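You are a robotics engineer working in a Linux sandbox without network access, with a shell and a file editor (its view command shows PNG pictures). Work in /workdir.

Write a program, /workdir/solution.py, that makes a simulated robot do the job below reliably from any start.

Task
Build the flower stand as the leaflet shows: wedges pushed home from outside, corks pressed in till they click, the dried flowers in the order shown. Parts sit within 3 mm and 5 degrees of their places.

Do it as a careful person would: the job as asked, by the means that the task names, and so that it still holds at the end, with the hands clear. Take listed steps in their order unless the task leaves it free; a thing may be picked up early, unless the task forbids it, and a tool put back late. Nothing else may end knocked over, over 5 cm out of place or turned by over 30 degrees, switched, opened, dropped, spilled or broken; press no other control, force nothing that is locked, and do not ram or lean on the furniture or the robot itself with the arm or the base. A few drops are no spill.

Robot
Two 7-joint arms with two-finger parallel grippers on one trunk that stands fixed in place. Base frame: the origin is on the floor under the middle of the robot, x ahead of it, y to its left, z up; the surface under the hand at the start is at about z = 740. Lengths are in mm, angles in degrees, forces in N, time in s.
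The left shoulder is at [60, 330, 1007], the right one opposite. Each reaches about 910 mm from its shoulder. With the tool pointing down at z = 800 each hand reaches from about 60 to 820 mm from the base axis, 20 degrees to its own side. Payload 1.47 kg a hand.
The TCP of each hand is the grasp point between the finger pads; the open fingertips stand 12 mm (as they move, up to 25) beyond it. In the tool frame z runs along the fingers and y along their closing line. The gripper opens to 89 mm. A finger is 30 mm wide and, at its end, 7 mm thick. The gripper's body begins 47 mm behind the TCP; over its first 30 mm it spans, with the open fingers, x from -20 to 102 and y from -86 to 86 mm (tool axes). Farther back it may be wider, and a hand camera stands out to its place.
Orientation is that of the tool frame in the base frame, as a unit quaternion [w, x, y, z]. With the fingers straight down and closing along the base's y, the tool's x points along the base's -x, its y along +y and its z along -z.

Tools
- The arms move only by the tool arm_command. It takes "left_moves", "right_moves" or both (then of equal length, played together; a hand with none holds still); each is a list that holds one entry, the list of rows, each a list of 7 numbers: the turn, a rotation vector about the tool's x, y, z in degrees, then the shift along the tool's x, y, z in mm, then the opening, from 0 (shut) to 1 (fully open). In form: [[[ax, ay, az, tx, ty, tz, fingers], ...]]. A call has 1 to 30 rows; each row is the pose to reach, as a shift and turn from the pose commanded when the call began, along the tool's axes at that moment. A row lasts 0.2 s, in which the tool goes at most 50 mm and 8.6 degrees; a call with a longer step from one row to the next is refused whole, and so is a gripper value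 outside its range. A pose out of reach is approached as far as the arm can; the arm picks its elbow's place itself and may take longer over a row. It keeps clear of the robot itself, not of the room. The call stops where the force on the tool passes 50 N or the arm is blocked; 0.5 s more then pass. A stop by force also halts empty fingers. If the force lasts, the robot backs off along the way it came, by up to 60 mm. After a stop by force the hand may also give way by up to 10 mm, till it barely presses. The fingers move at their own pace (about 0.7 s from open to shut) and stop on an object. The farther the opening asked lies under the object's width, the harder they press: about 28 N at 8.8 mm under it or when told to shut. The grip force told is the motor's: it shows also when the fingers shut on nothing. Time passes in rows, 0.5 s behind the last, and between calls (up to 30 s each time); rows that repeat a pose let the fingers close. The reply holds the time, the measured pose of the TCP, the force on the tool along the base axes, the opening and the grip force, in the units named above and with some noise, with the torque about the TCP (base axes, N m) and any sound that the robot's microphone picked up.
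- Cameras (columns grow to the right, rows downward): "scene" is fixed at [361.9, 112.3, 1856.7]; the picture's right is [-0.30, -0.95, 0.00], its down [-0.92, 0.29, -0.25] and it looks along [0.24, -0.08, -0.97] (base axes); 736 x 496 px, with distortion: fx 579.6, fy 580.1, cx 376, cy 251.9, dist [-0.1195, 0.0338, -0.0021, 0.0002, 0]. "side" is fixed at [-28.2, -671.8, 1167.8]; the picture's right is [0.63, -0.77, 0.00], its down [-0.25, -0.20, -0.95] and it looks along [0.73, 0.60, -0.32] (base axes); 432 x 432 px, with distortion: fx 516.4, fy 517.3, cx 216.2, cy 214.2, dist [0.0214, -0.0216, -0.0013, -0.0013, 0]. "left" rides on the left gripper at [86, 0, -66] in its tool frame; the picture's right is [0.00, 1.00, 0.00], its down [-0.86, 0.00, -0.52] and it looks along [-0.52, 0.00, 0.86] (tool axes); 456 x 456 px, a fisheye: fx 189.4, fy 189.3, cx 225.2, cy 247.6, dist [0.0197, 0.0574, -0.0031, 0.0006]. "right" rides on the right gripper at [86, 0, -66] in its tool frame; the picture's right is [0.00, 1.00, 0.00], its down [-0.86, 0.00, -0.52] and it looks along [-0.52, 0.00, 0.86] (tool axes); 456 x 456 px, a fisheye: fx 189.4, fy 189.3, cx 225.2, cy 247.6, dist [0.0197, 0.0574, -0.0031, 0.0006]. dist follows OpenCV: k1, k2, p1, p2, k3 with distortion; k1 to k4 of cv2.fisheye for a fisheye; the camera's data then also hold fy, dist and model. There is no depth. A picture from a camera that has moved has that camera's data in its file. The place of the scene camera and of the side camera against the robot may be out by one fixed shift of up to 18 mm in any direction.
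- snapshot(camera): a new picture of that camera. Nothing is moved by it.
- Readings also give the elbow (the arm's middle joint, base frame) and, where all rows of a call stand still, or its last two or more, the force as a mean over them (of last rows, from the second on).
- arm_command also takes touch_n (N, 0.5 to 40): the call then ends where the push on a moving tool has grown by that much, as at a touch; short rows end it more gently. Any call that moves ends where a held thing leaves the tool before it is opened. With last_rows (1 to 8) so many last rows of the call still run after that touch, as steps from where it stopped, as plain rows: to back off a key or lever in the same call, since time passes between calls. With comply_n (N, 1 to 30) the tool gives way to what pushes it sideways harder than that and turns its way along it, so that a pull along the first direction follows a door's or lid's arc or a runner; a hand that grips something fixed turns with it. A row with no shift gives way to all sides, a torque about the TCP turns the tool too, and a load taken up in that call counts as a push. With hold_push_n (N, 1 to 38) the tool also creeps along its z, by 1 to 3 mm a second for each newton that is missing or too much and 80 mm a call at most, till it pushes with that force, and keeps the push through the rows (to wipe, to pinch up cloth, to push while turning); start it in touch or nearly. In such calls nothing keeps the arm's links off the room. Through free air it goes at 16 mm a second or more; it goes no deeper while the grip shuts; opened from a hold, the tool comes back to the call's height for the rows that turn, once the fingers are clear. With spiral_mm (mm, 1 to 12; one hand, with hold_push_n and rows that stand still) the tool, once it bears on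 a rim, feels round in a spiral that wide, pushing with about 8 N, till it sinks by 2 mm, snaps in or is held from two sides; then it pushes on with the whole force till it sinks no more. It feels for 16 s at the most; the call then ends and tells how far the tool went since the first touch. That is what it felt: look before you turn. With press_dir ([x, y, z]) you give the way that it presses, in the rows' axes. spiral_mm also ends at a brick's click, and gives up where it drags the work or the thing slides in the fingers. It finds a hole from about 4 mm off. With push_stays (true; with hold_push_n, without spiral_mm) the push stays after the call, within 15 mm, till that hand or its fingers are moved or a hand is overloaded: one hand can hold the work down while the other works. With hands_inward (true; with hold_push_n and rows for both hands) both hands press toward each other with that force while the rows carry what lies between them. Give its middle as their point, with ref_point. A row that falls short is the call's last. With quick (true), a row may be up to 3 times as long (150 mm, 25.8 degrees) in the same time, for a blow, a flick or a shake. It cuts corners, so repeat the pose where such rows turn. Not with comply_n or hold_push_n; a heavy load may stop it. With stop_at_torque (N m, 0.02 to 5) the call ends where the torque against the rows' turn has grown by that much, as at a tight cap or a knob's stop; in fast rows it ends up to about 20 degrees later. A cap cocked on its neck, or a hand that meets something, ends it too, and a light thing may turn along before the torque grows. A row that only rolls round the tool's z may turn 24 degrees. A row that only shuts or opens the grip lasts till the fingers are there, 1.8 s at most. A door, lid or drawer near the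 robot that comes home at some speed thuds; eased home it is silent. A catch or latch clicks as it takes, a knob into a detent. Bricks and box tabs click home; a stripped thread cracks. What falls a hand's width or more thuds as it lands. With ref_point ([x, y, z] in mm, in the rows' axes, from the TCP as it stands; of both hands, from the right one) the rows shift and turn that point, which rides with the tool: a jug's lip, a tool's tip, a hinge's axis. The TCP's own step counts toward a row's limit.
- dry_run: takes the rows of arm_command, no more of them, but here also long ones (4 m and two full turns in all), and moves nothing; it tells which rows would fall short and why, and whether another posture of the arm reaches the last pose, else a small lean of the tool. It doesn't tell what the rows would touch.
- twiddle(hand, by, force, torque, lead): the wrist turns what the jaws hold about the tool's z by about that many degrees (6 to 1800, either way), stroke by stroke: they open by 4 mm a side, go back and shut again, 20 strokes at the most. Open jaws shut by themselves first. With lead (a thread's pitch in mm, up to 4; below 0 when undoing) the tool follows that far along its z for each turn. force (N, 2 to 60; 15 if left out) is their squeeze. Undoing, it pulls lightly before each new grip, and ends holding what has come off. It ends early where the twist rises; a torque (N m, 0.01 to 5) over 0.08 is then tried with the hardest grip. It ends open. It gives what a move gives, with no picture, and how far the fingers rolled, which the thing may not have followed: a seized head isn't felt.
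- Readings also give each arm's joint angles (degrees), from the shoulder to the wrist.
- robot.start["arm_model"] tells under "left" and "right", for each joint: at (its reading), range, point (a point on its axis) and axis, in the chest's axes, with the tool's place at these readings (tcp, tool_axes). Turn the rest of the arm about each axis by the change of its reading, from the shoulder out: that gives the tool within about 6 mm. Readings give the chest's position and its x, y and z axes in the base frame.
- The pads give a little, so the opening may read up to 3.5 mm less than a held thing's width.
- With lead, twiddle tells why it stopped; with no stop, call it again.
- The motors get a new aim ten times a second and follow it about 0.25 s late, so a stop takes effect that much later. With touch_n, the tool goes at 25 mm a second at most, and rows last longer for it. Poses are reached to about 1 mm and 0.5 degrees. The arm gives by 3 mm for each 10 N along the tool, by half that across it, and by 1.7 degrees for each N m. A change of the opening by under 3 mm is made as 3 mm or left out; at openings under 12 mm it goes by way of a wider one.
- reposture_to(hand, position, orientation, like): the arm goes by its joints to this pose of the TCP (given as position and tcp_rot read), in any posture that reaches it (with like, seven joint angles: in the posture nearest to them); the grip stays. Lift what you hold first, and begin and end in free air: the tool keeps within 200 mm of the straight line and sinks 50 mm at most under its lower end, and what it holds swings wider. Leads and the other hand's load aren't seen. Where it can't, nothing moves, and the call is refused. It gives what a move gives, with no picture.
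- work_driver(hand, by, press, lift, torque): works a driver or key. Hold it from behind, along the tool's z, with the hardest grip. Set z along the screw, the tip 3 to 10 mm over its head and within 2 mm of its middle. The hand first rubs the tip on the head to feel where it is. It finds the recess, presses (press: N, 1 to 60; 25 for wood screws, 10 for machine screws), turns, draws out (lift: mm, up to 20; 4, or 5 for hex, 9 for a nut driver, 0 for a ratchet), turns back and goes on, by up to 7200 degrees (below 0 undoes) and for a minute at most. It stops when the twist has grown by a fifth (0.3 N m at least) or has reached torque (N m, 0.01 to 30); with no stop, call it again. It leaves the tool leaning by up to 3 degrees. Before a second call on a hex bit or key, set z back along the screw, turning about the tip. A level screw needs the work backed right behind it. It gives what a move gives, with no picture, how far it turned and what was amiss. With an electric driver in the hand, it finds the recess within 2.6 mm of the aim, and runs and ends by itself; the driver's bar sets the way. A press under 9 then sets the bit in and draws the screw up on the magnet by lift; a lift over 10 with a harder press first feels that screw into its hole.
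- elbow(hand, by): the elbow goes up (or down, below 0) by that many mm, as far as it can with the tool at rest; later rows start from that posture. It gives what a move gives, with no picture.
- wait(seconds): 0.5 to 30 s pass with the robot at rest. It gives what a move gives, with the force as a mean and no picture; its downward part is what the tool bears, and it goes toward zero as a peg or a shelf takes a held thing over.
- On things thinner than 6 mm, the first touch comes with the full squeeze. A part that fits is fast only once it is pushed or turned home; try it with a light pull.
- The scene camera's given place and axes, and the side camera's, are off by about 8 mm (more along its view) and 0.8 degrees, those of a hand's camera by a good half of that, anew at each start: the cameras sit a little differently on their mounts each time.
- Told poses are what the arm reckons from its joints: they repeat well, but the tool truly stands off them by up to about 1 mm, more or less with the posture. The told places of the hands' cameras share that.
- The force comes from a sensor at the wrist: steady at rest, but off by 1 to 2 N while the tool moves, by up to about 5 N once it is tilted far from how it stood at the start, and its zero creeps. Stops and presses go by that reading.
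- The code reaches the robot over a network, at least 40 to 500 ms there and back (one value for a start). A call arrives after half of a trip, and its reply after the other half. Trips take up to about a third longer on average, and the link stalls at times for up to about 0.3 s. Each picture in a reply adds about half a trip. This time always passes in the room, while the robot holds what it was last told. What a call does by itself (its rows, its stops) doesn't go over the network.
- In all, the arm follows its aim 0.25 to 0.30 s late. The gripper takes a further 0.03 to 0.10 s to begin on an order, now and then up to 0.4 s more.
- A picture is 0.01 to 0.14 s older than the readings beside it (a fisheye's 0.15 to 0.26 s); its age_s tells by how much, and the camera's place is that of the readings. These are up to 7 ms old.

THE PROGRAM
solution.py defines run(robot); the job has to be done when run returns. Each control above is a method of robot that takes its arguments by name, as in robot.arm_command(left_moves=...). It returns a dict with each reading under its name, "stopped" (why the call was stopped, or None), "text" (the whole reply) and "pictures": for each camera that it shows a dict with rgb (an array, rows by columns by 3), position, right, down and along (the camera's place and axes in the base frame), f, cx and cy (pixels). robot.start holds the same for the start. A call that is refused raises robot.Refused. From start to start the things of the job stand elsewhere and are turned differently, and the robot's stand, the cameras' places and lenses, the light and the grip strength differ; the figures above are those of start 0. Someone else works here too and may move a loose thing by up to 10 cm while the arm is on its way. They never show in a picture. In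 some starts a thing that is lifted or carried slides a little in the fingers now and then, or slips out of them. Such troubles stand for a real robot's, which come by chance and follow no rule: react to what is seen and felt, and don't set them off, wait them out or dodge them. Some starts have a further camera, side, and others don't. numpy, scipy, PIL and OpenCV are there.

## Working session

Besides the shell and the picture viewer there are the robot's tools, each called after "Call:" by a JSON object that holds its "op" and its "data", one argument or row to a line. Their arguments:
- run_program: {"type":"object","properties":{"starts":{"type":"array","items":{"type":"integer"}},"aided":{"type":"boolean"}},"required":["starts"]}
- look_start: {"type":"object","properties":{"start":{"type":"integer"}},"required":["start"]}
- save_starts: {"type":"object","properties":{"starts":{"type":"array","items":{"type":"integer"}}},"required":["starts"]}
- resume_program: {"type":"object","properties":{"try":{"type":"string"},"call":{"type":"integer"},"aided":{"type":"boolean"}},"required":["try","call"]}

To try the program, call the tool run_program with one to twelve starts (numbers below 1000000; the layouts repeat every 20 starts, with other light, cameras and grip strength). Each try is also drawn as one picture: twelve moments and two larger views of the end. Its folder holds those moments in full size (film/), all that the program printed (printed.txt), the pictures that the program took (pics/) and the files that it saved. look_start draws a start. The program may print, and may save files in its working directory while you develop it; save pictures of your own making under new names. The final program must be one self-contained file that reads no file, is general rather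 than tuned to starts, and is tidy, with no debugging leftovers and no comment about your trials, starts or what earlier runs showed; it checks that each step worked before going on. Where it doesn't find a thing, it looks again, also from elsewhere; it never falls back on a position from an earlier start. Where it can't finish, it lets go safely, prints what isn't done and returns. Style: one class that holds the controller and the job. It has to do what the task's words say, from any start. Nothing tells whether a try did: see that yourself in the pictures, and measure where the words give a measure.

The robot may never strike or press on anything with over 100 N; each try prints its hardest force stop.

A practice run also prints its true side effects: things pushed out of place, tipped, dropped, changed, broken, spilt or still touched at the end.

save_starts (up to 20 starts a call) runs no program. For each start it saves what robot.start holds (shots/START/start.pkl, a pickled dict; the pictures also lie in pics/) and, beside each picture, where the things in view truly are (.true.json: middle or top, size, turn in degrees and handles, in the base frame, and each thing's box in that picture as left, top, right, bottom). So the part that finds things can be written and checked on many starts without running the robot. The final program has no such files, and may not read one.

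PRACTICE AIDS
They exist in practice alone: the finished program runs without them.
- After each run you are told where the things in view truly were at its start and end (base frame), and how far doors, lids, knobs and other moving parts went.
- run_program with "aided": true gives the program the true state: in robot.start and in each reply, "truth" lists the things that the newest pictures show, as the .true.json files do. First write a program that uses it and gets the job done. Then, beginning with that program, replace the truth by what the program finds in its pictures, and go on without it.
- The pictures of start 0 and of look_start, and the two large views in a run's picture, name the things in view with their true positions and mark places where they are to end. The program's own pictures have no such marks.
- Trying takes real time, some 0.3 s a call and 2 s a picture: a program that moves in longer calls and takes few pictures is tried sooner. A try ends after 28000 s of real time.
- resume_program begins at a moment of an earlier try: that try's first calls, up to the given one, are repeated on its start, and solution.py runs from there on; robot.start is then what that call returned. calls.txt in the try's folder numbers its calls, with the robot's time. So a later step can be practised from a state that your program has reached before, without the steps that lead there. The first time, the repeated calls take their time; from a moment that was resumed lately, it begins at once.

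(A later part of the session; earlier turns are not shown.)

```bash
cd /workdir; cat src/60_job.py
```

```text
    # ------------------------------------------------------------ taking and putting

    def close_on(self, hand, grasp, goal):
        """Goes from the stand-off to a grasp and shuts the fingers; returns whether they hold that width."""
        if self.feel(hand, 3, goal @ shift(z=-40), goal) < 2.5 or self.feel(hand, 4, goal) < 2.5:
            self.grip(hand, 0)
            if grasp.least < self.width(hand) < grasp.width + 3:
                return True
        self.let_go(hand, grasp.opening)
        return False

    def let_go(self, hand, opening):
        self.load, self.openings[hand], tool = None, opening, self.tool(hand)
        self.go(hand, tool, tool, tool @ shift(z=-STAND_OFF), pace=16)

    def pick(self, move):
        thing, hand, grasp = move.thing, move.hand, move.grasp
        thing.pose, self.openings[hand] = move.pose, grasp.opening
        self.confirm(thing, self.look_from(hand, thing.pose @ grasp.pose @ shift(z=-STAND_OFF)))
        goal = thing.pose @ grasp.pose
        if not self.close_on(hand, grasp, goal):
            thing.misses += 1
            self.lose(thing)
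            raise RuntimeError(f'the fingers missed the {thing.kind}')
        taken = grasp.pose @ pose((inverse(goal) @ self.tool(hand))[:3, 3] * (1, 0, 1))
        self.load = Record(thing=thing, hand=hand, grasp=Record(**{**vars(grasp), 'pose': taken}), taken=taken,
                           handicap=0, missed=False)
        thing.home, thing.misses = False, 0
        self.go(hand, moved(self.tool(hand), 45 * Z), pace=12)

    def park(self, move):
        """Puts the load down on the table, to be taken in another way."""
        thing, hand, grasp = self.load.thing, self.load.hand, self.load.grasp
        goal = move.place @ grasp.pose
        self.travel(hand, moved(goal, 25 * Z))
        self.feel(hand, 3, moved(goal, -5 * Z))
        self.let_go(hand, grasp.opening)
        self.lose(thing)

    def aim(self, move, short, aside=0.0):
        """The tool's pose with the load so far short of its seat."""
        return self.seat_pose(move.thing.kind, move.seat, short) @ shift(y=aside) @ move.symmetry @ self.load.grasp.pose

    def line_up(self, move):
        """Looks and corrects till the load hangs before its seat."""
        hand, start = move.hand, norm(STEPS[move.thing.kind].entry)
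        for _ in range(4):
            self.sight([self.look(hand)])
            if apart(self.tool(hand), self.aim(move, start)) < 2.5:
                return
            if apart(self.tool(hand), self.aim(move, start)) > 12:
                raise RuntimeError('the stand or the load has moved')
            self.go(hand, self.aim(move, start))

    def lower_in(self, move, attempt, aside):
        """Lowers the load into its seat; returns whether it went in, or else lifts it off the rim.

        A rail that lands on one post swings in the fingers under a light push, so it is first dipped a little only.
        """
        hand, kind, short = move.hand, move.thing.kind, move.grasp.short
        start, across = norm(STEPS[kind].entry), unit(np.cross(self.tool(hand)[:3, 1], Z))
        aside = aside @ (across, np.cross(Z, across))
        above, dipped, goal = (moved(self.aim(move, height), aside) for height in (start - 7, start - 16, short or -3))
        self.go(hand, above, pace=5)
        unloaded, left, enough = self.force(hand)[2], np.inf, {'tube': 15, 'sign': 7.5 - short}.get(kind, 7.5)
        if 'rail' not in kind or self.feel(hand, 4, dipped) < 2.5 and self.force(hand)[2] < unloaded + 1.3:
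            left = self.feel(hand, 3 if kind in FLOWERS else 5, goal)
            if left > 6 and kind not in FLOWERS:
                left = self.feel(hand, 7, goal)
            if left > enough and attempt % 2 and kind in ('post', 'sign'):
                self.push_down(hand, 7, spiral_mm=3)
                self.go(hand, moved(self.tool(hand), 3.5 * Z))
                left = self.tool(hand)[2, 3] - goal[2, 3]
        self.log('lowered', move.thing.kind, 'left %.1f' % left, aside.round(1))  #DBG
        if left < enough:
            return True
        self.go(hand, moved(self.tool(hand), (above[2, 3] + 7 - self.tool(hand)[2, 3]) * Z), pace=15)
        return False

    def stands_out(self, wedge, seat):
        """How far a wedge is from being home."""
        return (inverse(self.seat_pose('wedge', seat)) @ wedge.pose)[0, 3]

    def slide_in(self, move, attempt, aside):
        """Slides a wedge into its post; returns whether it went in, or else draws it back.

        After a miss its tip first feels for the top of the rail. The stand yields before a wedge that misses, so it
        is the camera that tells.
        """
        hand, way, rise = move.hand, self.seat_pose('wedge', move.seat)[:3, 0], aside[1]
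        before, goal = (self.aim(move, short, aside[0]) for short in (28, move.grasp.short))
        if attempt:
            self.go(hand, moved(self.tool(hand), 5 * Z), moved(before, 5 * Z), pace=5)
            if self.go(hand, moved(before, -8 * Z), pace=1.5, touch_n=2.5) > 1.5:
                rise += (self.tool(hand) - before)[2, 3] + 2
        self.go(hand, moved(before, rise * Z), pace=5)
        self.feel(hand, 5, moved(before, rise * Z - way), moved(goal, rise * Z))
        self.sight([self.look(hand)], *[moved(self.plinth.pose, -pushed * way) for pushed in range(4, 30, 4)])
        out = self.stands_out(move.thing, move.seat)
        self.log('wedge out %.1f rise %.1f' % (out, rise), aside)  #DBG
        if out > 11.5:
            self.go(hand, moved(self.tool(hand), (34 - out) * (way + Z / 16)), pace=10)
        return out <= 11.5

    def seat(self, move):
        """Puts the load in its seat, lets go of it and makes sure that it stays there."""
        thing, hand = move.thing, move.hand
        self.travel(hand, self.aim(move, norm(STEPS[thing.kind].entry)))
        for attempt, aside in enumerate(STEPS[thing.kind].asides):
            self.line_up(move)
            if (self.slide_in if thing.kind == 'wedge' else self.lower_in)(move, attempt, aside):
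                break
            self.load.missed = True
        else:
            self.load.handicap += 30
            raise RuntimeError(f'the {thing.kind} does not go in')
        self.load, thing.seat, opening = None, move.seat, move.grasp.opening
        thing.short = self.stands_out(thing, move.seat) if thing.kind == 'wedge' else 0
        if thing.kind in FLOWERS:
            *steps, opening = np.linspace(12, 2 * thing.shape.corners[:, 0].max() + 5, 4)
            for step in steps:
                self.grip(hand, step)
        self.let_go(hand, opening)
        self.check_seated([thing], [self.look(hand)])

    # ------------------------------------------------------------ the steps

    def drag(self, post):
        """Slides the plinth, by a post that stands in it, to where both hands can work on it."""
        plan = self.plan_drag(post)
        if plan:
            hand, grasp, way = plan
            grip, self.openings[hand] = STEPS['post'].seats[post.seat] @ grasp.pose, grasp.opening
            self.log('drag', hand, way[0][:2, 3].round(), round(heading(way[0][:, 0])), way[-1][:2, 3].round(), round(heading(way[-1][:, 0])))  #DBG
            self.rest(other_hand(hand))
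            self.sight([self.look_from(hand, self.plinth.pose @ grip @ shift(z=-STAND_OFF))])
            if apart(self.plinth.pose, way[0]) > 5:
                raise RuntimeError('the stand has moved')
            if not self.close_on(hand, grasp, self.plinth.pose @ grip):
                self.lose(post)
                raise RuntimeError('the fingers missed the post')
            start = self.tool(hand)
            self.go(hand, *[moved(place @ grip, (start - place @ grip)[2, 3] * Z) for place in way[1:]], pace=25)
            for thing in self.stand():
                thing.pose = self.tool(hand) @ inverse(start) @ thing.pose
            self.let_go(hand, grasp.opening)
            self.check_seated([post], [self.look(hand)])
        post.home = True

    def work_on(self, thing, options, *left_out):
        """Brings a hand over a seated part; returns it with its grasp and the pose at which it does its work."""
        symmetries = thing.shape.symmetries
        hand, grasp, k = self.best_hold(self.seat_pose(thing.kind, thing.seat) @ symmetries, options,
                                        self.relief(self.known(thing, *left_out)))
        self.openings[hand], grip = grasp.opening, symmetries[k] @ grasp.pose
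        goal = self.seat_pose(thing.kind, thing.seat) @ grip
        self.check_seated([thing], [self.look_from(hand, goal @ shift(z=-40))])
        if apart(goal, self.seat_pose(thing.kind, thing.seat) @ grip) > 12:
            raise RuntimeError('the stand has moved')
        return hand, grasp, self.seat_pose(thing.kind, thing.seat) @ grip

    def pinch(self, wedge):
        """Pushes a wedge home, with one finger on its head and the other behind the post.

        That may jolt the other wedge loose, which therefore gets a second push.
        """
        hand, grasp, goal = self.work_on(wedge, PINCHES, self.holder('wedge', wedge.seat))
        if wedge.short > 3 or self.stands_out(wedge, wedge.seat) > 3:
            for other in self.of_kind('wedge'):
                if other.home:
                    other.short, other.home = 2.5, False
        self.log('pinch out %.1f' % self.stands_out(wedge, wedge.seat))  #DBG
        if self.feel(hand, 4, goal @ shift(z=-25), goal) < 2.5:
            self.grip(hand, 0)
            for _ in range(3):
                if self.width(hand) > 31.5:
                    self.grip(hand, self.width(hand) + 6)
                    self.grip(hand, 0)
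        width = self.width(hand)
        self.let_go(hand, grasp.opening)
        self.log('pinched', width)  #DBG
        if width < 27:
            self.lose(wedge)
        if not 27 <= width < 31.5:
            raise RuntimeError('the wedge is not home')
        wedge.short, wedge.home = 0, True
        self.check_seated([wedge], [self.look(hand)])

    def press(self, cork):
        """Presses a cork in, ever harder, till it clicks. The arm bends outward under the push, and aims against that."""
        hand, _, goal = self.work_on(cork, PRESSES)
        self.clicked, last = False, 0
        if self.feel(hand, 3, moved(goal, 15 * Z), moved(goal, -4 * Z)) < 8:
            inward = unit((self.shoulder(hand) - goal[:3, 3]) * (1, 1, 0))
            for force in (16, 27, 38):
                if not self.clicked:
                    self.push_down(hand, force, 0.15 * (force - last) * inward)
                    last = force
            if not self.clicked:
                self.go(hand, moved(self.tool(hand), -4 * Z), moved(self.tool(hand), -4 * Z), pace=1)
        self.go(hand, moved(self.tool(hand), 0.5 * last * Z), moved(self.tool(hand), (30 + 0.5 * last) * Z), pace=10)
        self.log('pressed', last, self.clicked)  #DBG
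        if not self.clicked:
            raise RuntimeError('the cork did not click')
        cork.home = True

    def fetch(self, things):
        """Brings one of these parts to a seat, or a stage nearer to it, or out of the way."""
        if any(map(self.doubt, things)):
            return
        for parks in (0, 250):
            move = min((self.plan(thing, parks) for thing in things), key=lambda move: move.cost + 8 * move.pose[2, 2])
            if move.cost < DETOUR + 4:
                break
        if not self.load and (move.cost > 3 * DETOUR or move.thing.misses > 1):
            other = min(map(self.way_out, things), key=lambda move: move.cost)
            move = other if other.cost < np.inf else move
            if self.doubt(move.thing):
                return
        self.log('PLAN', move.thing.kind, move.hand, 'seat', move.seat, 'cost %.1f' % move.cost, 'grasp', [g is move.grasp for g in GRASPS[move.thing.kind] + [move.grasp]].index(True), 'loose' * (move.grasp.least == 2), self.middle(move.thing).round(), 'park %s' % move.place[:3, 3].round() if move.seat is None else '')  #DBG
        if move.cost == np.inf:
            for thing in things:
                thing.clear = False
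            raise RuntimeError(f'no way was found to move the {move.thing.kind}')
        if not self.load:
            self.pick(move)
        (self.park if move.seat is None else self.seat)(move)

    def doubt(self, thing):
        """Has a thing looked at closely, with its like beside it, unless it is upright and not tiny; tells if so."""
        plain = thing.kind != 'wedge' and thing.pose[2, 2] > 0.99 and (thing.level or thing.kind in FLOWERS)
        if self.load or thing.clear or plain:
            return False
        place = self.middle(thing)
        for other in self.known(*self.stand()):
            if other.kind == thing.kind and norm(self.middle(other) - place) < 40:
                self.lose(other)
        return True

    def clutter(self):
        """The loose parts that lie on the plinth or lean on it."""
        return [thing for thing in self.known(*self.stand()) if thing.kind in STEPS
                and (np.abs(carry(inverse(self.plinth.pose) @ thing.pose, thing.shape.cloud)[:, :2]) < (120, 48)).all(1).any()]

    def open_step(self):
        """The kind of part that the leaflet asks for next, and the seated part of it that isn't yet home."""
        for kind in STEPS:
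            loose = [thing for thing in self.of_kind(kind) if thing.seat is not None and not thing.home
                     and kind in ('post', 'wedge', 'cork')]
            if loose or self.free_seats(kind):
                return kind, (loose or [None])[0]
        return None, None

    def next_step(self):
        """Does what is next to do; returns whether the stand is done."""
        lost = [thing for thing in self.things if thing.pose is None and thing.last is not None]
        kind, loose = self.open_step()
        due = [thing for thing in self.known(*self.stand()) if thing.kind == kind]
        if self.load:
            self.fetch([self.load.thing])
        elif self.plinth.pose is None or any(thing.kind in FLAT_THINGS for thing in lost):
            self.survey()
        elif lost:
            self.inspect(lost[0])
        elif kind and not (loose or due):
            self.survey()
        elif self.clutter():
            self.fetch(self.clutter())
        elif loose:
            {'post': self.drag, 'wedge': self.pinch, 'cork': self.press}[kind](loose)
        elif kind:
            self.fetch(due)
        else:
            hand, tools = self.vantages(HANDS, carry(self.plinth.pose, (0, -15, 90)), 2, (25, 45), (115, 160, 210))
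            self.check_seated(self.stand()[1:], [self.look_from(hand, tool) for tool in tools])
            return True
        return False

    def withdraw(self):
        """Puts down what a hand still holds, and takes both hands clear."""
        for hand in HANDS * 2:
            try:
                if self.load:
                    move = self.plan(self.load.thing, 250)
                    self.park(move) if move.cost < np.inf else self.set_down()
                self.rest(hand)
            except Exception as trouble:
                print('While withdrawing:', trouble)

    def set_down(self):
        hand = self.load.hand
        self.feel(hand, 3, moved(self.tool(hand), (TABLE - self.tool(hand)[2, 3]) * Z))
        self.let_go(hand, self.load.grasp.opening)

    def build(self):
        done, trouble = False, 'too many steps'
        for _ in range(200):
            try:
                done = self.next_step()
            except Exception as setback:
                self.setbacks, trouble = self.setbacks + 1, setback
                self.log('SETBACK', setback, *[] if type(setback) is RuntimeError else ['CRASH', __import__('traceback').format_exc()])  #DBG
                if self.load:
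                    self.load.handicap += 10
            if done or self.setbacks > 25:
                break
        self.setbacks, self.giving_up = 0, True
        self.withdraw()
        if done:
            print('The flower stand is built.')
        else:
            left = [kind for kind in STEPS if self.free_seats(kind) or kind == self.open_step()[0]]
            print(f'Not done: {", ".join(left) or "the last check"} ({trouble}).')
```

```bash
cd /workdir; cat src/00_head.py src/12_kit.py src/17_grasp.py src/25_init.py
```

```text
"""Builds the flower stand of the leaflet with a two-armed robot.

Lengths are in mm, angles in degrees and forces in N. A pose is a 4x4 matrix in the base frame.
"""
from functools import lru_cache
from types import SimpleNamespace as Record

import cv2
import numpy as np
from numpy.linalg import inv as inverse
from scipy.spatial import cKDTree
from scipy.spatial.transform import Rotation

HANDS = ('left', 'right')
X, Y, Z = np.eye(3)


# ---------------------------------------------------------------- geometry

def pose(position=(0, 0, 0), axes=np.eye(3)):
    result = np.eye(4)
    result[:3, :3], result[:3, 3] = axes, position
    return result


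def shift(x=0.0, y=0.0, z=0.0):
    return pose((x, y, z))


def turn(axis, degrees):
    return pose(axes=cv2.Rodrigues(np.radians(degrees) * np.asarray(axis, float))[0])


def carry(a, points):
    return np.asarray(points) @ a[:3, :3].T + a[:3, 3]


def carry_all(poses, points):
    return points @ poses[:, :3, :3].transpose(0, 2, 1) + poses[:, None, :3, 3]


def motions(shifts, turns):
    """A stack of poses from rows of shifts and of rotation vectors."""
    result = np.tile(np.eye(4), (len(shifts), 1, 1))
    result[:, :3, :3], result[:, :3, 3] = Rotation.from_rotvec(turns, degrees=True).as_matrix(), shifts
    return result


def about(point, motion):
    return pose(point) @ motion @ pose(-np.asarray(point))


def moved(a, by):
    return pose(a[:3, 3] + by, a[:3, :3])


def dot(a, b):
    return np.einsum('...i,...i->...', a, b)


def norm(v):
    return np.sqrt(dot(v, v))


def unit(v):
    return v / (norm(v)[..., None] + 1e-12)


def apart(a, b):
    return norm(a[:3, 3] - b[:3, 3])


def turn_between(a, b):
    """The rotation vector, in a's axes, that turns pose a into pose b."""
    return Rotation.from_matrix(a[:3, :3].T @ b[:3, :3]).as_rotvec(degrees=True)


def blend(a, b, share):
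    return moved(a @ turn(turn_between(a, b), share), share * (b - a)[:3, 3])


def tip_onto(a, b):
    """The shortest turn that takes direction a to direction b."""
    axis = np.cross(a, b)
    return turn(unit(axis), np.degrees(np.arctan2(norm(axis), a @ b)))


def heading(v):
    return np.degrees(np.arctan2(v[1], v[0]))


def tool_pose(position, yaw, lean=0.0):
    """Fingers down, the camera looking toward yaw; a lean swings the fingers that way."""
    return moved(turn(Z, yaw) @ turn(Y, 180 - lean), position)


def thin_out(poses):
    """As few of the poses after the first as leave each within one row's step of the one before."""
    kept = [poses[0]]
    for place, after in zip(poses[1:], poses[2:]):
        if apart(kept[-1], after) > 43 or norm(turn_between(kept[-1], after)) > 7.7:
            kept.append(place)
    return [*kept[1:], *poses[1:][-1:]]


def other_hand(hand):
    return HANDS[hand == 'left']


# ---------------------------------------------------------------- the kit

TABLE, EDGE_TO_LEAFLET = 740.0, 450.0
POST_X, ROW_Y, TUBE_X = 104.0, 18.0, (-66.0, -22.0, 22.0, 66.0)
TRAY_Y = (-84.0, -28.0, 28.0, 84.0)
ON_FACE = [turn(X, 90), turn(X, -90)]


def rail_shape(colour, slot_width):
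    holes = [hole(oblong(16.8, slot_width, 10, x)) for x in (-POST_X, POST_X)]
    holes += [hole(circle(25.4, 10, x)) for x in TUBE_X]
    return shape(colour, [block(244, 48, 0, 10)], holes=holes, spacing=4, order=2, levels=(0, 16))


def post_shape():
    profile = [(27, 0), (30, 1.5), (30, 16), (42, 16), (42, 36), (30, 36), (30, 71.5), (25, 74), (20, 74),
               (20, 105), (14, 108)]
    slot = np.array([[8, -3.4, 84], [8, 3.4, 84], [8, 3.4, 94.7], [8, -3.4, 94.7]])
    solids = [block(16, 30, 0, 72), block(16, 42, 16, 36), block(16, 20, 72, 106), block(16, 14, 106, 108)]
    return shape('oak', solids, [body(*[oblong(16, *ring) for ring in profile])],
                 [hole(slot, -X), hole(carry(turn(Z, 180), slot), X)], 2.5, [turn(Y, 90), turn(X, 90)], 2)


def wedge_shape():
    rings = [oblong(top, 6, x, -top / 2) for top, x in ((7, -24), (10, 0), (20, 0), (20, 14))]
    solids = [block(14, 6, 0, 20, x=7), block(24, 6, 0, 7, x=-12), block(12, 6, 7, 8.5, x=-6)]
    return shape('walnut', solids, [body(*[carry(turn(Y, 90), ring) for ring in rings])], spacing=1.5,
                 rests=[*ON_FACE, turn(Y, 18), turn(Y, -18), turn(X, 180) @ turn(Y, -28)],
                 levels=(0, 8, 90))


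def stem_shape(colour, length, width, head):
    """A dried flower of that length, with a head of that width and height."""
    angles = np.radians(np.linspace(-80, 80, 9))
    bloom = turned(*zip(width * np.cos(angles), length - head / 2 + head / 2 * np.sin(angles)))
    stalk = turned((3, 0), (3, length - head))
    stalk.facets = stalk.facets[:0]
    solids = [rod(3, 0, length - head), rod(0.55 * width, length - head + 1, length - 1),
              rod(0.9 * width, length - 0.7 * head, length - 0.3 * head)]
    lying = turn(Y, np.degrees(np.arccos((width - 3) / (2 * length - head))))
    model = shape(colour, solids, [bloom, stalk], spacing=4, rests=[lying], order=24)
    model.corners = np.r_[model.corners, circle(3, 0)]
    model.neck, model.radius = length - head, length
    return model


SHAPES = {
    'rail tray': shape('slate', [block(260, 240, 0, 8), *[block(45, 31.5, 8, 24.8, x, -80) for x in (-65, 65)],
                                 *[block(8, 140, 8, 16, x, 42.5) for x in (-44, 44)]], spacing=6, levels=[0]),
    'parts tray': shape('slate', [block(260, 240, 0, 8), block(35, 202, 8, 20, -35), block(41, 208, 8, 39, 35),
                                  block(19, 188, 8, 47, 100), block(20, 71, 8, 13.5, -100),
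                                  *[block(20, 52, 8, 13.5, -100, y) for y in (-82, 82)]], spacing=6, levels=[0],
                        holes=[hole(circle(width, z, x, y))
                               for width, z, x in ((19.5, 20, -35), (25.8, 39, 35)) for y in TRAY_Y]),
    'plinth': shape('oak', [block(244, 100, 0, 22)], spacing=4, levels=[0],
                    holes=[*[hole(oblong(16.3, 30.3, 22, x, ROW_Y)) for x in (-POST_X, POST_X)],
                           hole(oblong(57.6, 5, 22, 0, -38))]),
    'dark rail': rail_shape('walnut', 30.6),
    'pale rail': rail_shape('oak', 20.4),
    'post': post_shape(),
    'wedge': wedge_shape(),
    'tube': shape('glass', [rod(25, 7, 92), rod(18, 1, 7)], spacing=3, rests=[turn(Y, 90), turn(Y, 72)], order=24,
                  bodies=[turned((9, 0), (15.5, 1.2), (20.5, 3.8), (23.8, 7.3), (25, 11.5), (25, 92))]),
    'cork': shape('oak', [rod(28, 0, 11), rod(19, -10, 0)], [turned((17, -10), (21, -6), (21, 0), (28, 0), (28, 11))],
                  [hole(circle(12.3, 11))], 3, [turn(Y, 62), turn(Y, 180)], 24, (0, 8, 10)),
    'lavender': stem_shape('purple', 164, 14.5, 44),
    'billy button': stem_shape('yellow', 143, 23.5, 24),
    'globe amaranth': stem_shape('crimson', 144, 20.5, 25),
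    'bunny tail': stem_shape('cream', 156, 19.5, 36),
    'sign': shape('slate', [block(56, 4, 0, 30)], rests=ON_FACE[:1], order=2),
}
FLAT_THINGS = ('rail tray', 'parts tray', 'plinth')
LARGE_THINGS = ('plinth', 'pale rail', 'dark rail', 'rail tray', 'parts tray')
FLOWERS = ('lavender', 'billy button', 'globe amaranth', 'bunny tail')
KIT = (*LARGE_THINGS, 'post', 'post', *FLOWERS, *['tube'] * 4, *['cork'] * 4, 'wedge', 'wedge', 'sign')

# Poses that are easily taken for each other, and where things lie against others in the kit as it is laid out.
LOOK_ALIKES = {'plinth': [turn(Z, 180)], 'rail': [shift(-44), shift(44)], 'tray': [turn(Z, 90 * k) for k in (1, 2, 3)]}
LAID_OUT = {'dark rail': ('pale rail', [turn(Z, angle) @ shift(0, 85) for angle in (0, 180)]),
            'rail tray': ('dark rail', [turn(Z, angle) @ shift(0, -85, -16) for angle in (0, 180)]),
            'sign': ('parts tray', [shift(-100, 0, 8) @ turn(Z, -90)]),
            **{flower: ('parts tray', [shift(100, y, 8) for y in TRAY_Y]) for flower in FLOWERS}}


# ---------------------------------------------------------------- grasps and seats

def grasps(width, rows, frame=pose(), cost=0.0, plays=(10, 6)):
    """Ways to hold a thing, with the fingers closing along the frame's y and the camera on either side.

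    A row holds the tool's tilt toward the frame's x, the x and z of a point on the fingertips' edge, how far the
    edge's middle lies from that point, and how far short of its seat the thing is let go; None where it can't be
    seated in this grasp. A play is how much wider than the thing the fingers open.
    """
    return [Record(pose=frame @ shift(x, 0, z) @ turn(Y, 180 + tilt) @ shift(aside) @ turn(Z, side)
                   @ shift(z=-fingertip(width)), width=width, least=max(width - 2.5, width / 2),
                   opening=width + play, short=short, cost=cost + 1.5 * (play < plays[0]))
            for tilt, x, z, aside, short in rows for side in (0, 180) for play in plays]


def stem_grasps(neck):
    """By the stalk, just under the head; the fingers stop above the cork, and the flower slides the rest."""
    rows = [(90, -10, neck - 2.5, -16, 136.5 - neck), (75, -9, neck - 5, -16, 138 - neck)]
    lying = [(90, -3.5, neck - 3, -16, 137 - neck), (90, -2, 85, 0, None), (90, -2, 50, 0, None)]
    return grasps(3, rows, plays=[13]) + grasps(3, lying, cost=3, plays=[13])


ACROSS, BACK_ACROSS = turn(Z, -90), turn(Z, 90)
WEDGE_ENDS = [(90, -1.8, 1.5, 16, None), (90, -1.8, 0, 4, None), (90, -1.8, 12, -16, None)]
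RAIL_GRASPS = (grasps(48, [(0, 0, -2, 0, 0), (15, 0, 0, 0, 0), (30, 0, 2, 0, 0)], plays=(12, 6))
               + grasps(48, [(0, 0, 1.5, 0, 0), (15, 0, 5.5, 0, 0)], cost=1, plays=(12, 6))
               + grasps(48, [(0, 26, -2, 0, 0), (0, 26, 1.5, 0, 0)], cost=1, plays=(12, 6)))
GRASPS = {
    'post': (grasps(16, [(0, 0, 80, 0, 0), (15, 0, 82, 0, 0), (30, 0, 84, 0, 0)], ACROSS, plays=(14, 6))
             + grasps(20, [(0, 0, 80, 0, 0), (15, 0, 82, 0, 0), (30, 0, 86, 0, 0)], cost=0.5, plays=(14, 6))
             + grasps(20, [(30, -6.5, 88, -16, 0), (45, -6.5, 91, -16, 0), (60, -6.5, 100, -16, 0),
                           (90, -6.5, 108, -16, 0)], cost=1)
             + grasps(30, [(90, -6.5, 54, 0, None), (120, -6.5, 46, 16, None), (135, -6.5, 53, 16, None)], cost=1)
             + grasps(16, [(45, -8, 85, -16, 0), (90, -8, 55, 0, None)], ACROSS, cost=2, plays=[10])),
    'dark rail': RAIL_GRASPS,
    'pale rail': RAIL_GRASPS,
    'wedge': (grasps(6, [(0, -3, 7.5, -16, 7), (-15, 1.5, 4, -16, 7), (15, -3, 11, -16, 7)])
              + grasps(6, [(0, -3, 11, -16, 7), (-15, 1.5, 7, -16, 7), (-30, 6.5, 4, -16, 7), (-30, 6.5, 7, -16, 7),
                           (30, -3, 17.5, -16, 7)], cost=1.5, plays=[10])
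              + grasps(6, [(0, 13, 7.5, 16, None), (-18, 0, 8, 0, None), (18, 0, 10, 0, None), (90, -4, 10, 0, None),
                           (150, 7, 13, 0, None)], cost=1, plays=[10])
              + [grasp for frame in (ACROSS, BACK_ACROSS) for grasp in
                 grasps(38, WEDGE_ENDS, shift(-5) @ frame, plays=(8, 5))
                 + grasps(20, [(90, -1.8, z, 0, None) for z in (0, -10, 10)], shift(7, 0, 10) @ frame @ turn(X, 90),
                          cost=1, plays=[8])]),
    'tube': (grasps(25, [(0, 0, 72, 0, 0), (15, 0, 75, 0, 0), (30, 0, 76, 6, 0)])
             + grasps(25, [(30, -10.5, 81, -16, 5), (45, -10.5, 87, -16, 6), (60, -10.5, 92, -16, 6),
                           (90, -10.5, 99, -16, 3)], cost=1, plays=[7])
             + grasps(25, [(90, -8, 50, 0, None), (120, -10.5, 40, 16, None), (135, -10.5, 46, 16, None)], plays=[8])),
    'cork': (grasps(28, [(0, 0, 1.5, 0, 0), (15, 8, 1.5, 16, 0)])
             + grasps(28, [(0, 0, 4.5, 0, 0), (30, 4.5, 1.5, 16, 0), (30, 8.7, -2, 16, 0), (45, 5, -1.5, 16, 0), (60, -2, 0.5, 16, 0),
                           (180, 0, 9.5, 0, None), (135, 6, 9.5, -16, None), (90, -6, 5, 0, None)], cost=1, plays=[8])),
    **{flower: stem_grasps(SHAPES[flower].neck) for flower in FLOWERS},
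    'sign': (grasps(56, [(20, 10, 12.5, 16, 0), (30, 4, 12.5, 16, 0), (45, 2, 12.5, 16, 0), (60, -3, 12.5, 16, 0)], ACROSS)
             + grasps(56, [(55, -0.9, 28, -16, 4), (90, -1, 12.5, 16, 0)], ACROSS, cost=5, plays=[8])
             + grasps(56, [(0, 0, 12.5, 0, None), (90, -1, 1.5, 16, None)], ACROSS, plays=[8])),
}
PINCHES = grasps(30, [(tilt, 0, 14, 0, 0) for tilt in (0, -15, 15, -30, 30)], shift(-1) @ ACROSS, plays=[28])
PRESSES = grasps(0, [(0, 0, 11, 0, 0), (12, 8, 11, 16, 0), (25, 8, 11, 16, 0)], plays=[0])
DRAGS = [grasp for frame, width in ((pose(), 20), (turn(Z, 180), 20), (ACROSS, 16), (BACK_ACROSS, 16))
         for grasp in grasps(width, [(0, 0, 80, 0, 0), (15, 0, 82, 0, 0)], frame, plays=[12])]


def fitting(seats, into, entry, slack, parked, tries):
    """How a kind of part goes on the stand, and on the table.

    That is: its seats in the plinth's frame, the kind of part that takes it, from where it comes to its seat, the
    shifts and turns that it can make there, the ways in which it may be put down for a new grasp, and by what steps
    it is tried farther aside when it doesn't go in.
    """
    return Record(seats=seats, into=into, entry=np.array(entry, float), slack=slack, parked=parked,
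                  asides=tries * np.array([(0, 0), (0, 0), (1, 0), (-1, 0), (0, 1), (0, -1), (2, 0), (-2, 0)]))


STEPS = {
    'post': fitting([shift(x, ROW_Y, 6) for x in (-POST_X, POST_X)], 'plinth', 26 * Z, (0.2, (0.5, 0.5, 0.7)),
                    [pose(), turn(Y, 90)], 0.7),
    'dark rail': fitting([shift(0, ROW_Y, 42)], 'plinth', 82 * Z, (0.4, 0.15), [pose()], 0.65),
    'pale rail': fitting([shift(0, ROW_Y, 80)], 'plinth', 44 * Z, (0.5, 0.15), [pose()], 0.65),
    'wedge': fitting([shift(0, ROW_Y, 90.3) @ turn(Z, angle) @ shift(POST_X + 8) for angle in (0, 180)], 'post',
                     (34, 0, 2.1), ((3, 0.3, 0.5), 1.5), [turn(X, 8), turn(X, -8), pose(), *ON_FACE], 0.7),
    'tube': fitting([shift(x, ROW_Y, 22) for x in TUBE_X], 'pale rail', 78 * Z, (0.3, 0.3), [turn(Y, 90), pose()], 3),
    'cork': fitting([shift(x, ROW_Y, 114) for x in TUBE_X], 'tube', 19 * Z, (0.6, 1.0), [pose(), turn(Y, 90)], 1.5),
    **{flower: fitting([shift(x, ROW_Y, 25)], 'cork', 112 * Z, ((1.5, 1.5, 1), (2.5, 2.5, 0.1)),
                       SHAPES[flower].rests[1:], 5)
       for flower, x in zip(FLOWERS, TUBE_X)},
    'sign': fitting([shift(0, -38, 12)], 'plinth', 19 * Z, (0.5, (2, 0.2, 0.5)), [pose(), ON_FACE[0]], 0.8),
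}
DETOUR = 14.0


class StandBuilder:
    """The controller of both arms, and the job. A RuntimeError stands for a setback from which it goes on."""

    def __init__(self, robot):
        self.robot, self.state, self.random = robot, robot.start, np.random.default_rng(0)
        self.arms = {hand: self.read_arm(hand) for hand in HANDS}
        self.openings = dict.fromkeys(HANDS, WIDEST)
        self.mounts, self.rays, self.whites, self.edge, self.breadth = {}, {}, {}, 0.0, []
        self.things = [Record(kind=kind, shape=SHAPES[kind], pose=None, level=True, clear=False, last=None, was=None,
                              seat=None, short=0, home=False, misses=0) for kind in KIT]
        self.plinth, self.load, self.clicked = self.things[0], None, False
        self.sure, self.surveys, self.setbacks, self.giving_up = 0.4, 0, 0, False
```

```bash
cd /workdir; cat src/52_track.py src/50_world.py
```

```text
    def lose(self, thing):
        thing.last, thing.was = self.middle(thing), thing.pose
        thing.pose, thing.seat, thing.clear = None, None, False

    def look(self, hand):
        picture = self.robot.snapshot(camera=hand)['pictures'][hand]
        return self.take_view(hand, picture)

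    def look_from(self, hand, tool):
        self.travel(hand, tool)
        return self.look(hand)

    def survey(self):
        """Looks over the whole table with both hands for all that is lost, each time from other places."""
        if self.surveys == 6:
            self.setbacks = np.inf
            raise RuntimeError(', '.join(thing.kind for thing in self.things if thing.pose is None) + ' not found')
        self.surveys += 1
        views = [self.take_view(hand, picture) for hand, picture in self.state.get('pictures', {}).items()
                 if hand in HANDS]
        for hand, side in zip(HANDS, (1, -1)):
            self.openings[hand] = WIDEST
            for offset in SURVEY_ROUND * (1, side, 1) + (self.surveys > 1) * self.random.uniform(-50, 50, (5, 3)) * (1, 1, 0):
                tool = tool_pose(SURVEYED[hand] + offset, heading(-offset), 6) @ shift(-86, 0, 66)
                if self.postures(hand, [tool])[1][0] < np.inf:
                    views.append(self.look_from(hand, tool))
        self.keep('survey', views)  #DBG
        if self.plinth.pose is None and not self.stand()[1:]:
            self.calibrate(views)
        self.recheck(views)
        self.find_lost(views, np.zeros(3), np.inf)
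        for thing in self.things:
            if thing.pose is None and 'tray' in thing.kind:
                thing.pose = thing.was
        self.breadth += [y for thing in self.known() for y in carry(thing.pose, thing.shape.corners)[:, 1]]
        self.note_seats()
        self.report('survey', self.things)  #DBG

    def recheck(self, views):
        """Loses those things that the views show not to be where they were."""
        for thing in self.obstacles():
            if not among(thing, self.stand()) and self.fill(thing, views) < -0.2:
                self.log('gone', thing.kind, self.fill(thing, views))  #DBG
                self.lose(thing)

    def inspect(self, sought):
        """Looks closely, from three sides, at the place where a thing was lost, for it and for others lost near by."""
        place, sought.last = sought.last, None
        place[2] = min(place[2], max(TABLE, self.relief(self.obstacles())[-1].ravel()[cells(place)]) + 30)
        hand, tools = self.vantages(HANDS, place, 3)
        views = [self.look_from(hand, tool) for tool in tools]
        self.keep('inspect', views, place=place)  #DBG
        self.recheck(views)
        lost = [thing for thing in self.things if thing.pose is None]
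        near = [thing for thing in lost if thing is sought or thing.last is not None and norm((thing.last - place)[:2]) < 140]
        self.find_lost(views, place, 140, [thing.kind for thing in near])
        for thing in lost:
            thing.clear = thing.pose is not None and norm(self.middle(thing) - place) < 60
            if thing.pose is not None or thing.last is not None and norm((thing.last - place)[:2]) < 60:
                thing.last = None
        self.note_seats()
        self.report('inspect', lost)  #DBG

    def confirm(self, thing, view):
        """Fits a thing anew just before it is taken, and makes sure that it still is where it was."""
        before, others = thing.pose, self.known(thing)
        if thing.level:
            free = freedom([thing], pose(self.middle(thing)), (2.5, 2.5, 0.3), (0.03, 0.03, 3))
        elif thing.kind in FLOWERS:
            free = freedom([thing], thing.pose @ shift(z=25), 0.7, (1, 1, 0.1))
        else:
            free = freedom([thing], pose(self.middle(thing)), 1, 1)
        self.keep('confirm', [view], thing=thing)  #DBG
        samples = self.fit([thing], [view], [free], STAGES if thing.shape.colour != 'slate' else FINE_STAGES, others)
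        thing.edges, thing.fill = self.agreement(samples, [thing]), self.fill(thing, [view])
        self.log('confirm', thing.kind, 'edges %.2f fill %.2f moved %.1f' % (thing.edges, thing.fill, apart(before, thing.pose)))  #DBG
        self.report('confirm', [thing])  #DBG
        faint = thing.clear or thing.kind == 'tube'
        doubtful = thing.edges < (0.35 if not faint else 0.3 if thing.fill < -0.1 else 0.18)
        if doubtful or norm(carry(before, thing.shape.middle) - self.middle(thing)) > 4:
            self.lose(thing)
            self.recheck([view])
            raise RuntimeError(f'the {thing.kind} is not where it was')

    # ------------------------------------------------------------ keeping track of the stand

    def nominal(self, kind, seat, short=0.0):
        """The pose of a part in its seat, or so far short of it, by the plinth alone."""
        return self.plinth.pose @ STEPS[kind].seats[seat] @ pose(short * unit(STEPS[kind].entry))

    def holder(self, kind, seat):
        """The part of the stand that takes a part in this seat."""
        return min([thing for thing in self.stand() if thing.kind == STEPS[kind].into] or [self.plinth],
                   key=lambda thing: apart(thing.pose, self.nominal(kind, seat)))

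    def seat_pose(self, kind, seat, short=0.0):
        """The pose of a part in its seat, or so far short of it, by the part that takes it."""
        holder = self.holder(kind, seat)
        off = pose() if holder is self.plinth else holder.pose @ inverse(self.nominal(holder.kind, holder.seat))
        return off @ self.nominal(kind, seat, short)

    def free_seats(self, kind):
        return [seat for seat in range(len(STEPS[kind].seats)) if all(thing.seat != seat for thing in self.of_kind(kind))]

    def note_seats(self):
        """Counts those things to the stand that were found in a seat."""
        for thing in self.obstacles():
            if thing.kind in STEPS and thing.seat is None and self.plinth.pose is not None:
                for seat in self.free_seats(thing.kind):
                    off = inverse(self.nominal(thing.kind, seat)) @ thing.pose
                    slack = 9 if thing.kind in ('wedge', 'tube', *FLOWERS) else 4.5
                    if norm(carry(off, thing.shape.middle) - thing.shape.middle) < slack and off[2, 2] > 0.99:
                        thing.seat, thing.pose = seat, self.nominal(thing.kind, seat)
                        if thing.kind == 'wedge':
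                            thing.short, thing.home = max(0, off[0, 3]), thing.home and off[0, 3] < 2

    def fit_stand(self, place, views, stages, taken=None):
        """Fits the stand to the views from this pose of the plinth, and with it the load if it is taken so."""
        parts, before = self.stand(), [thing.pose for thing in self.things]
        self.plinth.pose = pose((*place[:2, 3], TABLE)) @ turn(Z, heading(place[:, 0]))
        for thing in parts[1:]:
            thing.pose = self.nominal(thing.kind, thing.seat, thing.short)
        freedoms = [freedom(parts, self.plinth.pose, (4, 4, 0.5), (0.15, 0.15, 3))]
        freedoms += [freedom([thing], thing.pose, *STEPS[thing.kind].slack) for thing in parts[1:]]
        freedoms += [freedom([view], None, 0.7, 0.15) for view in views[1:]]
        if taken is not None:
            thing, tool = self.load.thing, self.tool(self.load.hand)
            thing.pose, parts = tool @ inverse(taken), parts + [thing]
            freedoms.append(freedom([thing], tool @ shift(z=15), (0.6, 0.4, 0.6), (0.3, 0.5, 0.3)))
        samples = self.fit(parts, views, freedoms, stages, self.known(*parts))
        result = Record(score=self.agreement(samples, parts), parts=parts, poses=[thing.pose for thing in parts],
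                        edges=[self.agreement(samples, [thing]) for thing in parts], taken=taken,
                        seen=[sum(edges.trust.sum() for edges in samples if edges.thing is thing) for thing in parts])
        for thing, old in zip(self.things, before):
            thing.pose = old
        return result

    def search_stand(self, views):
        """The pose of the plinth, some way from where it was, in which the whole stand best matches the views."""
        parts, poses = self.stand()[:7], self.plinth.pose[None]
        for view in views:
            self.cover(view, [])
        for size, count in ((70, 1500), (25, 100), (10, 50), (4, 50)):
            steps = size * self.random.normal(size=(count * len(poses), 3))
            poses = np.repeat(poses, count, 0) @ motions(steps * (1, 1, 0), steps * (0, 0, 0.4))
            gains = sum(self.silhouette(thing.shape, poses @ inverse(self.plinth.pose) @ thing.pose, views, 2)[0]
                        for thing in parts)
            poses = poses[np.argsort(-gains)[:6]]
        return poses[0]

    def slid_grasp(self, views, stages):
        """How the load sits in the hand if it is free to have slid and swung between the fingers."""
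        thing, tool = Record(**vars(self.load.thing)), self.tool(self.load.hand)
        free = freedom([thing], tool @ shift(z=15), (4, 0.4, 4), (0.4, 8, 0.4))
        self.fit([thing], views, [free], stages, self.obstacles())
        return inverse(thing.pose) @ tool

    def sight(self, views, *guesses):
        """Finds the stand, and what a hand holds, precisely; the first view's camera counts as true."""
        self.keep('sight', views, guesses=guesses)  #DBG
        start, taken = self.plinth.pose, self.load.taken if self.load else None
        fits = [self.fit_stand(place, views, FINE_STAGES, taken) for place in (start, *guesses)]
        if self.load and sum(fits[0].seen[:-1]) < 60:
            self.log('sight skipped', round(sum(fits[0].seen[:-1])))  #DBG
            return
        for searching in (False, True):
            best = max(fits, key=lambda fit: fit.score)
            if not searching or best.score < 0.4:
                place = self.fit_stand(self.search_stand(views) if searching else start, views, WIDE_STAGES).poses[0]
                fits.append(self.fit_stand(place, views, FINE_STAGES, taken))
                fits[-1].score -= 0.01 + 5 / (sum(fits[-1].seen) + 5)
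        best = max(fits, key=lambda fit: fit.score)
        if self.load and self.load.thing.kind not in FLOWERS:
            slid = max((self.fit_stand(best.poses[0], views, FINE_STAGES, self.slid_grasp(views, stages))
                        for stages in (WIDE_STAGES, SHADE_STAGES)), key=lambda fit: fit.edges[-1])
            self.log('slid', '%.2f %.2f' % (best.edges[-1], slid.edges[-1]), (slid.poses[-1] - best.poses[-1])[:3, 3].round(1), turn_between(best.poses[-1], slid.poses[-1]).round(1))  #DBG
            if slid.edges[-1] > best.edges[-1] + (0.1 if self.load.missed else 0.2) and slid.seen[-1] > 15:
                best = slid
        self.log('sight', ' '.join('%.2f' % fit.score for fit in fits), 'SLID' * (best.taken is not taken), 'moved %.1f' % apart(start, best.poses[0]), ' '.join('%s %.2f/%d' % (thing.kind[:4], e, n) for thing, e, n in zip(best.parts, best.edges, best.seen)))  #DBG
        if best.score < 0.25:
            raise RuntimeError('the stand is not to be made out')
        for thing, place, edges, seen in zip(best.parts, best.poses, best.edges, best.seen):
            thing.pose, thing.edges, thing.seen = place, edges, seen
        if self.load:
            self.load.grasp.pose, self.load.taken = inverse(best.poses[-1]) @ self.tool(self.load.hand), best.taken
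        self.report('sight', [best.parts[0], best.parts[-1]])  #DBG

    def is_missing(self, thing, views, closely):
        """Whether the views speak against a part being in its seat; glass is too faint there to tell."""
        fill = self.fill(thing, views)
        if thing.kind == 'tube' or not closely:
            return thing.kind != 'tube' and fill < -0.45 and thing.edges < 0.2
        return (fill < (-0.1 if thing.edges < 0.3 else -0.45)
                or thing.kind == 'post' and thing.edges < 0.18 and thing.seen > 25)

    def check_seated(self, things, views):
        """Makes sure that these parts are to be seen in their seats."""
        self.sight(views)
        self.log('check', ' '.join('%s %.2f/%.2f' % (thing.kind[:4], thing.edges, self.fill(thing, views)) for thing in things))  #DBG
        missing = [thing for thing in things if self.is_missing(thing, views, len(things) == 1)]
        for thing in missing:
            self.lose(thing)
        if missing:
            raise RuntimeError(f'the {missing[0].kind} is not in its seat')

    # ------------------------------------------------------------ keeping track of where things are

    def known(self, *left_out):
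        return [thing for thing in self.things if thing.pose is not None and not among(thing, left_out)]

    def of_kind(self, kind):
        return [thing for thing in self.things if thing.kind == kind]

    def stand(self):
        """The plinth and all that has been put on it."""
        return [self.plinth, *[thing for thing in self.things if thing.seat is not None]]

    def search_points(self, kind, around, reach):
        """A grid of the points within reach of a place that a thing of that kind might fill."""
        model = SHAPES[kind]
        heights = {round(level + z - carry(rest, model.corners)[:, 2].min()) for rest in model.rests
                   for level in model.levels[:2] for z in [carry(rest, model.middle)[2]]}
        if kind in ('post', 'tube'):
            heights |= {25, 80}
        if reach < 400 and kind not in FLAT_THINGS:
            heights |= {30, 45, 60, 80, 100, 120, 135}
        step = np.clip(model.span / 6, 4, 12)
        points = np.stack(np.meshgrid(self.edge + np.arange(10, 480, step), np.arange(-700, 600, step),
                                      TABLE + np.array(sorted(heights))), -1).reshape(-1, 3)
        return points[norm(points[:, :2] - around[:2]) < reach].astype(np.float32)

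    def find_lost(self, views, around, reach, kinds=KIT):
        """Searches the views, within reach of a place, for the things whose whereabouts are unknown."""
        for view in views:
            self.cover(view, self.known())
        for kind in dict.fromkeys(kinds):
            lost = [thing for thing in self.of_kind(kind) if thing.pose is None]
            found = self.as_laid_out(kind, views) if lost and kind in LAID_OUT else []
            if lost and not found:
                found = self.search(kind, len(lost), views, self.known(), self.search_points(kind, around, reach))
            for thing, match in zip(lost, found):
                thing.pose, thing.level = match.pose, match.level

    def as_laid_out(self, kind, views):
        """The thing in its place on the tray, if the views show it there."""
        holder, places = LAID_OUT[kind]
        holder, fits = self.of_kind(holder)[0], []
        for place in places * (holder.pose is not None):
            thing = Record(kind=kind, shape=SHAPES[kind], pose=holder.pose @ place, level=kind not in FLOWERS)
            if thing.level:
                free, stages = freedom([thing], thing.pose, (1, 0.6, 0.1), (0.1, 0.05, 0.5)), STAGES[2:]
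            else:
                free, stages = freedom([thing], thing.pose @ shift(z=25), 0.3, (2, 2, 0.1)), STAGES
            fits.append(self.rate(thing, self.best_views(views, self.middle(thing), 5), free, stages, self.known()))
            self.log('laid out', kind, 'fill %.2f edges %.2f' % (thing.fill, thing.edges))  #DBG
        found = sorted([thing for thing in fits if thing.edges > 0.22 and (thing.fill > 0.2 or kind == 'sign')],
                       key=lambda thing: -thing.score)[:1]
        for view in views:
            self.cover(view, found, afresh=False)
        return found

    def calibrate(self, views):
        """Finds the large things and, by them, how the cameras truly sit on the hands."""
        self.find_edge(views)
        for hand in HANDS:
            self.balance_white(hand, [view for view in views if view.hand == hand])
        for self.sure, kinds, stages in ((0.0, LARGE_THINGS[:2], [(reach, True) for reach in (12, 10, 8, 6, 4, 3)]),
                                         (0.4, LARGE_THINGS, [(reach, False) for reach in (5, 4, 3, 2, 2, 1.5)])):
            for thing in self.things:
                thing.pose = None
            self.find_lost(views, np.zeros(3), np.inf, kinds)
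            mounts = [freedom([view for view in views if view.hand == hand], None, 6, 0.7) for hand in HANDS]
            shakes = [freedom([view], None, 0.3, 0.08) for view in views]
            places = [freedom([thing], thing.pose, (8, 8, 0.05), (0.02, 0.02, 3)) for thing in self.known()]
            self.fit(self.known(), views, mounts + shakes + places, stages)
            for hand, mount in zip(HANDS, mounts):
                self.mounts[hand] = self.mounts[hand] @ mount.motion
            self.find_edge(views)
```

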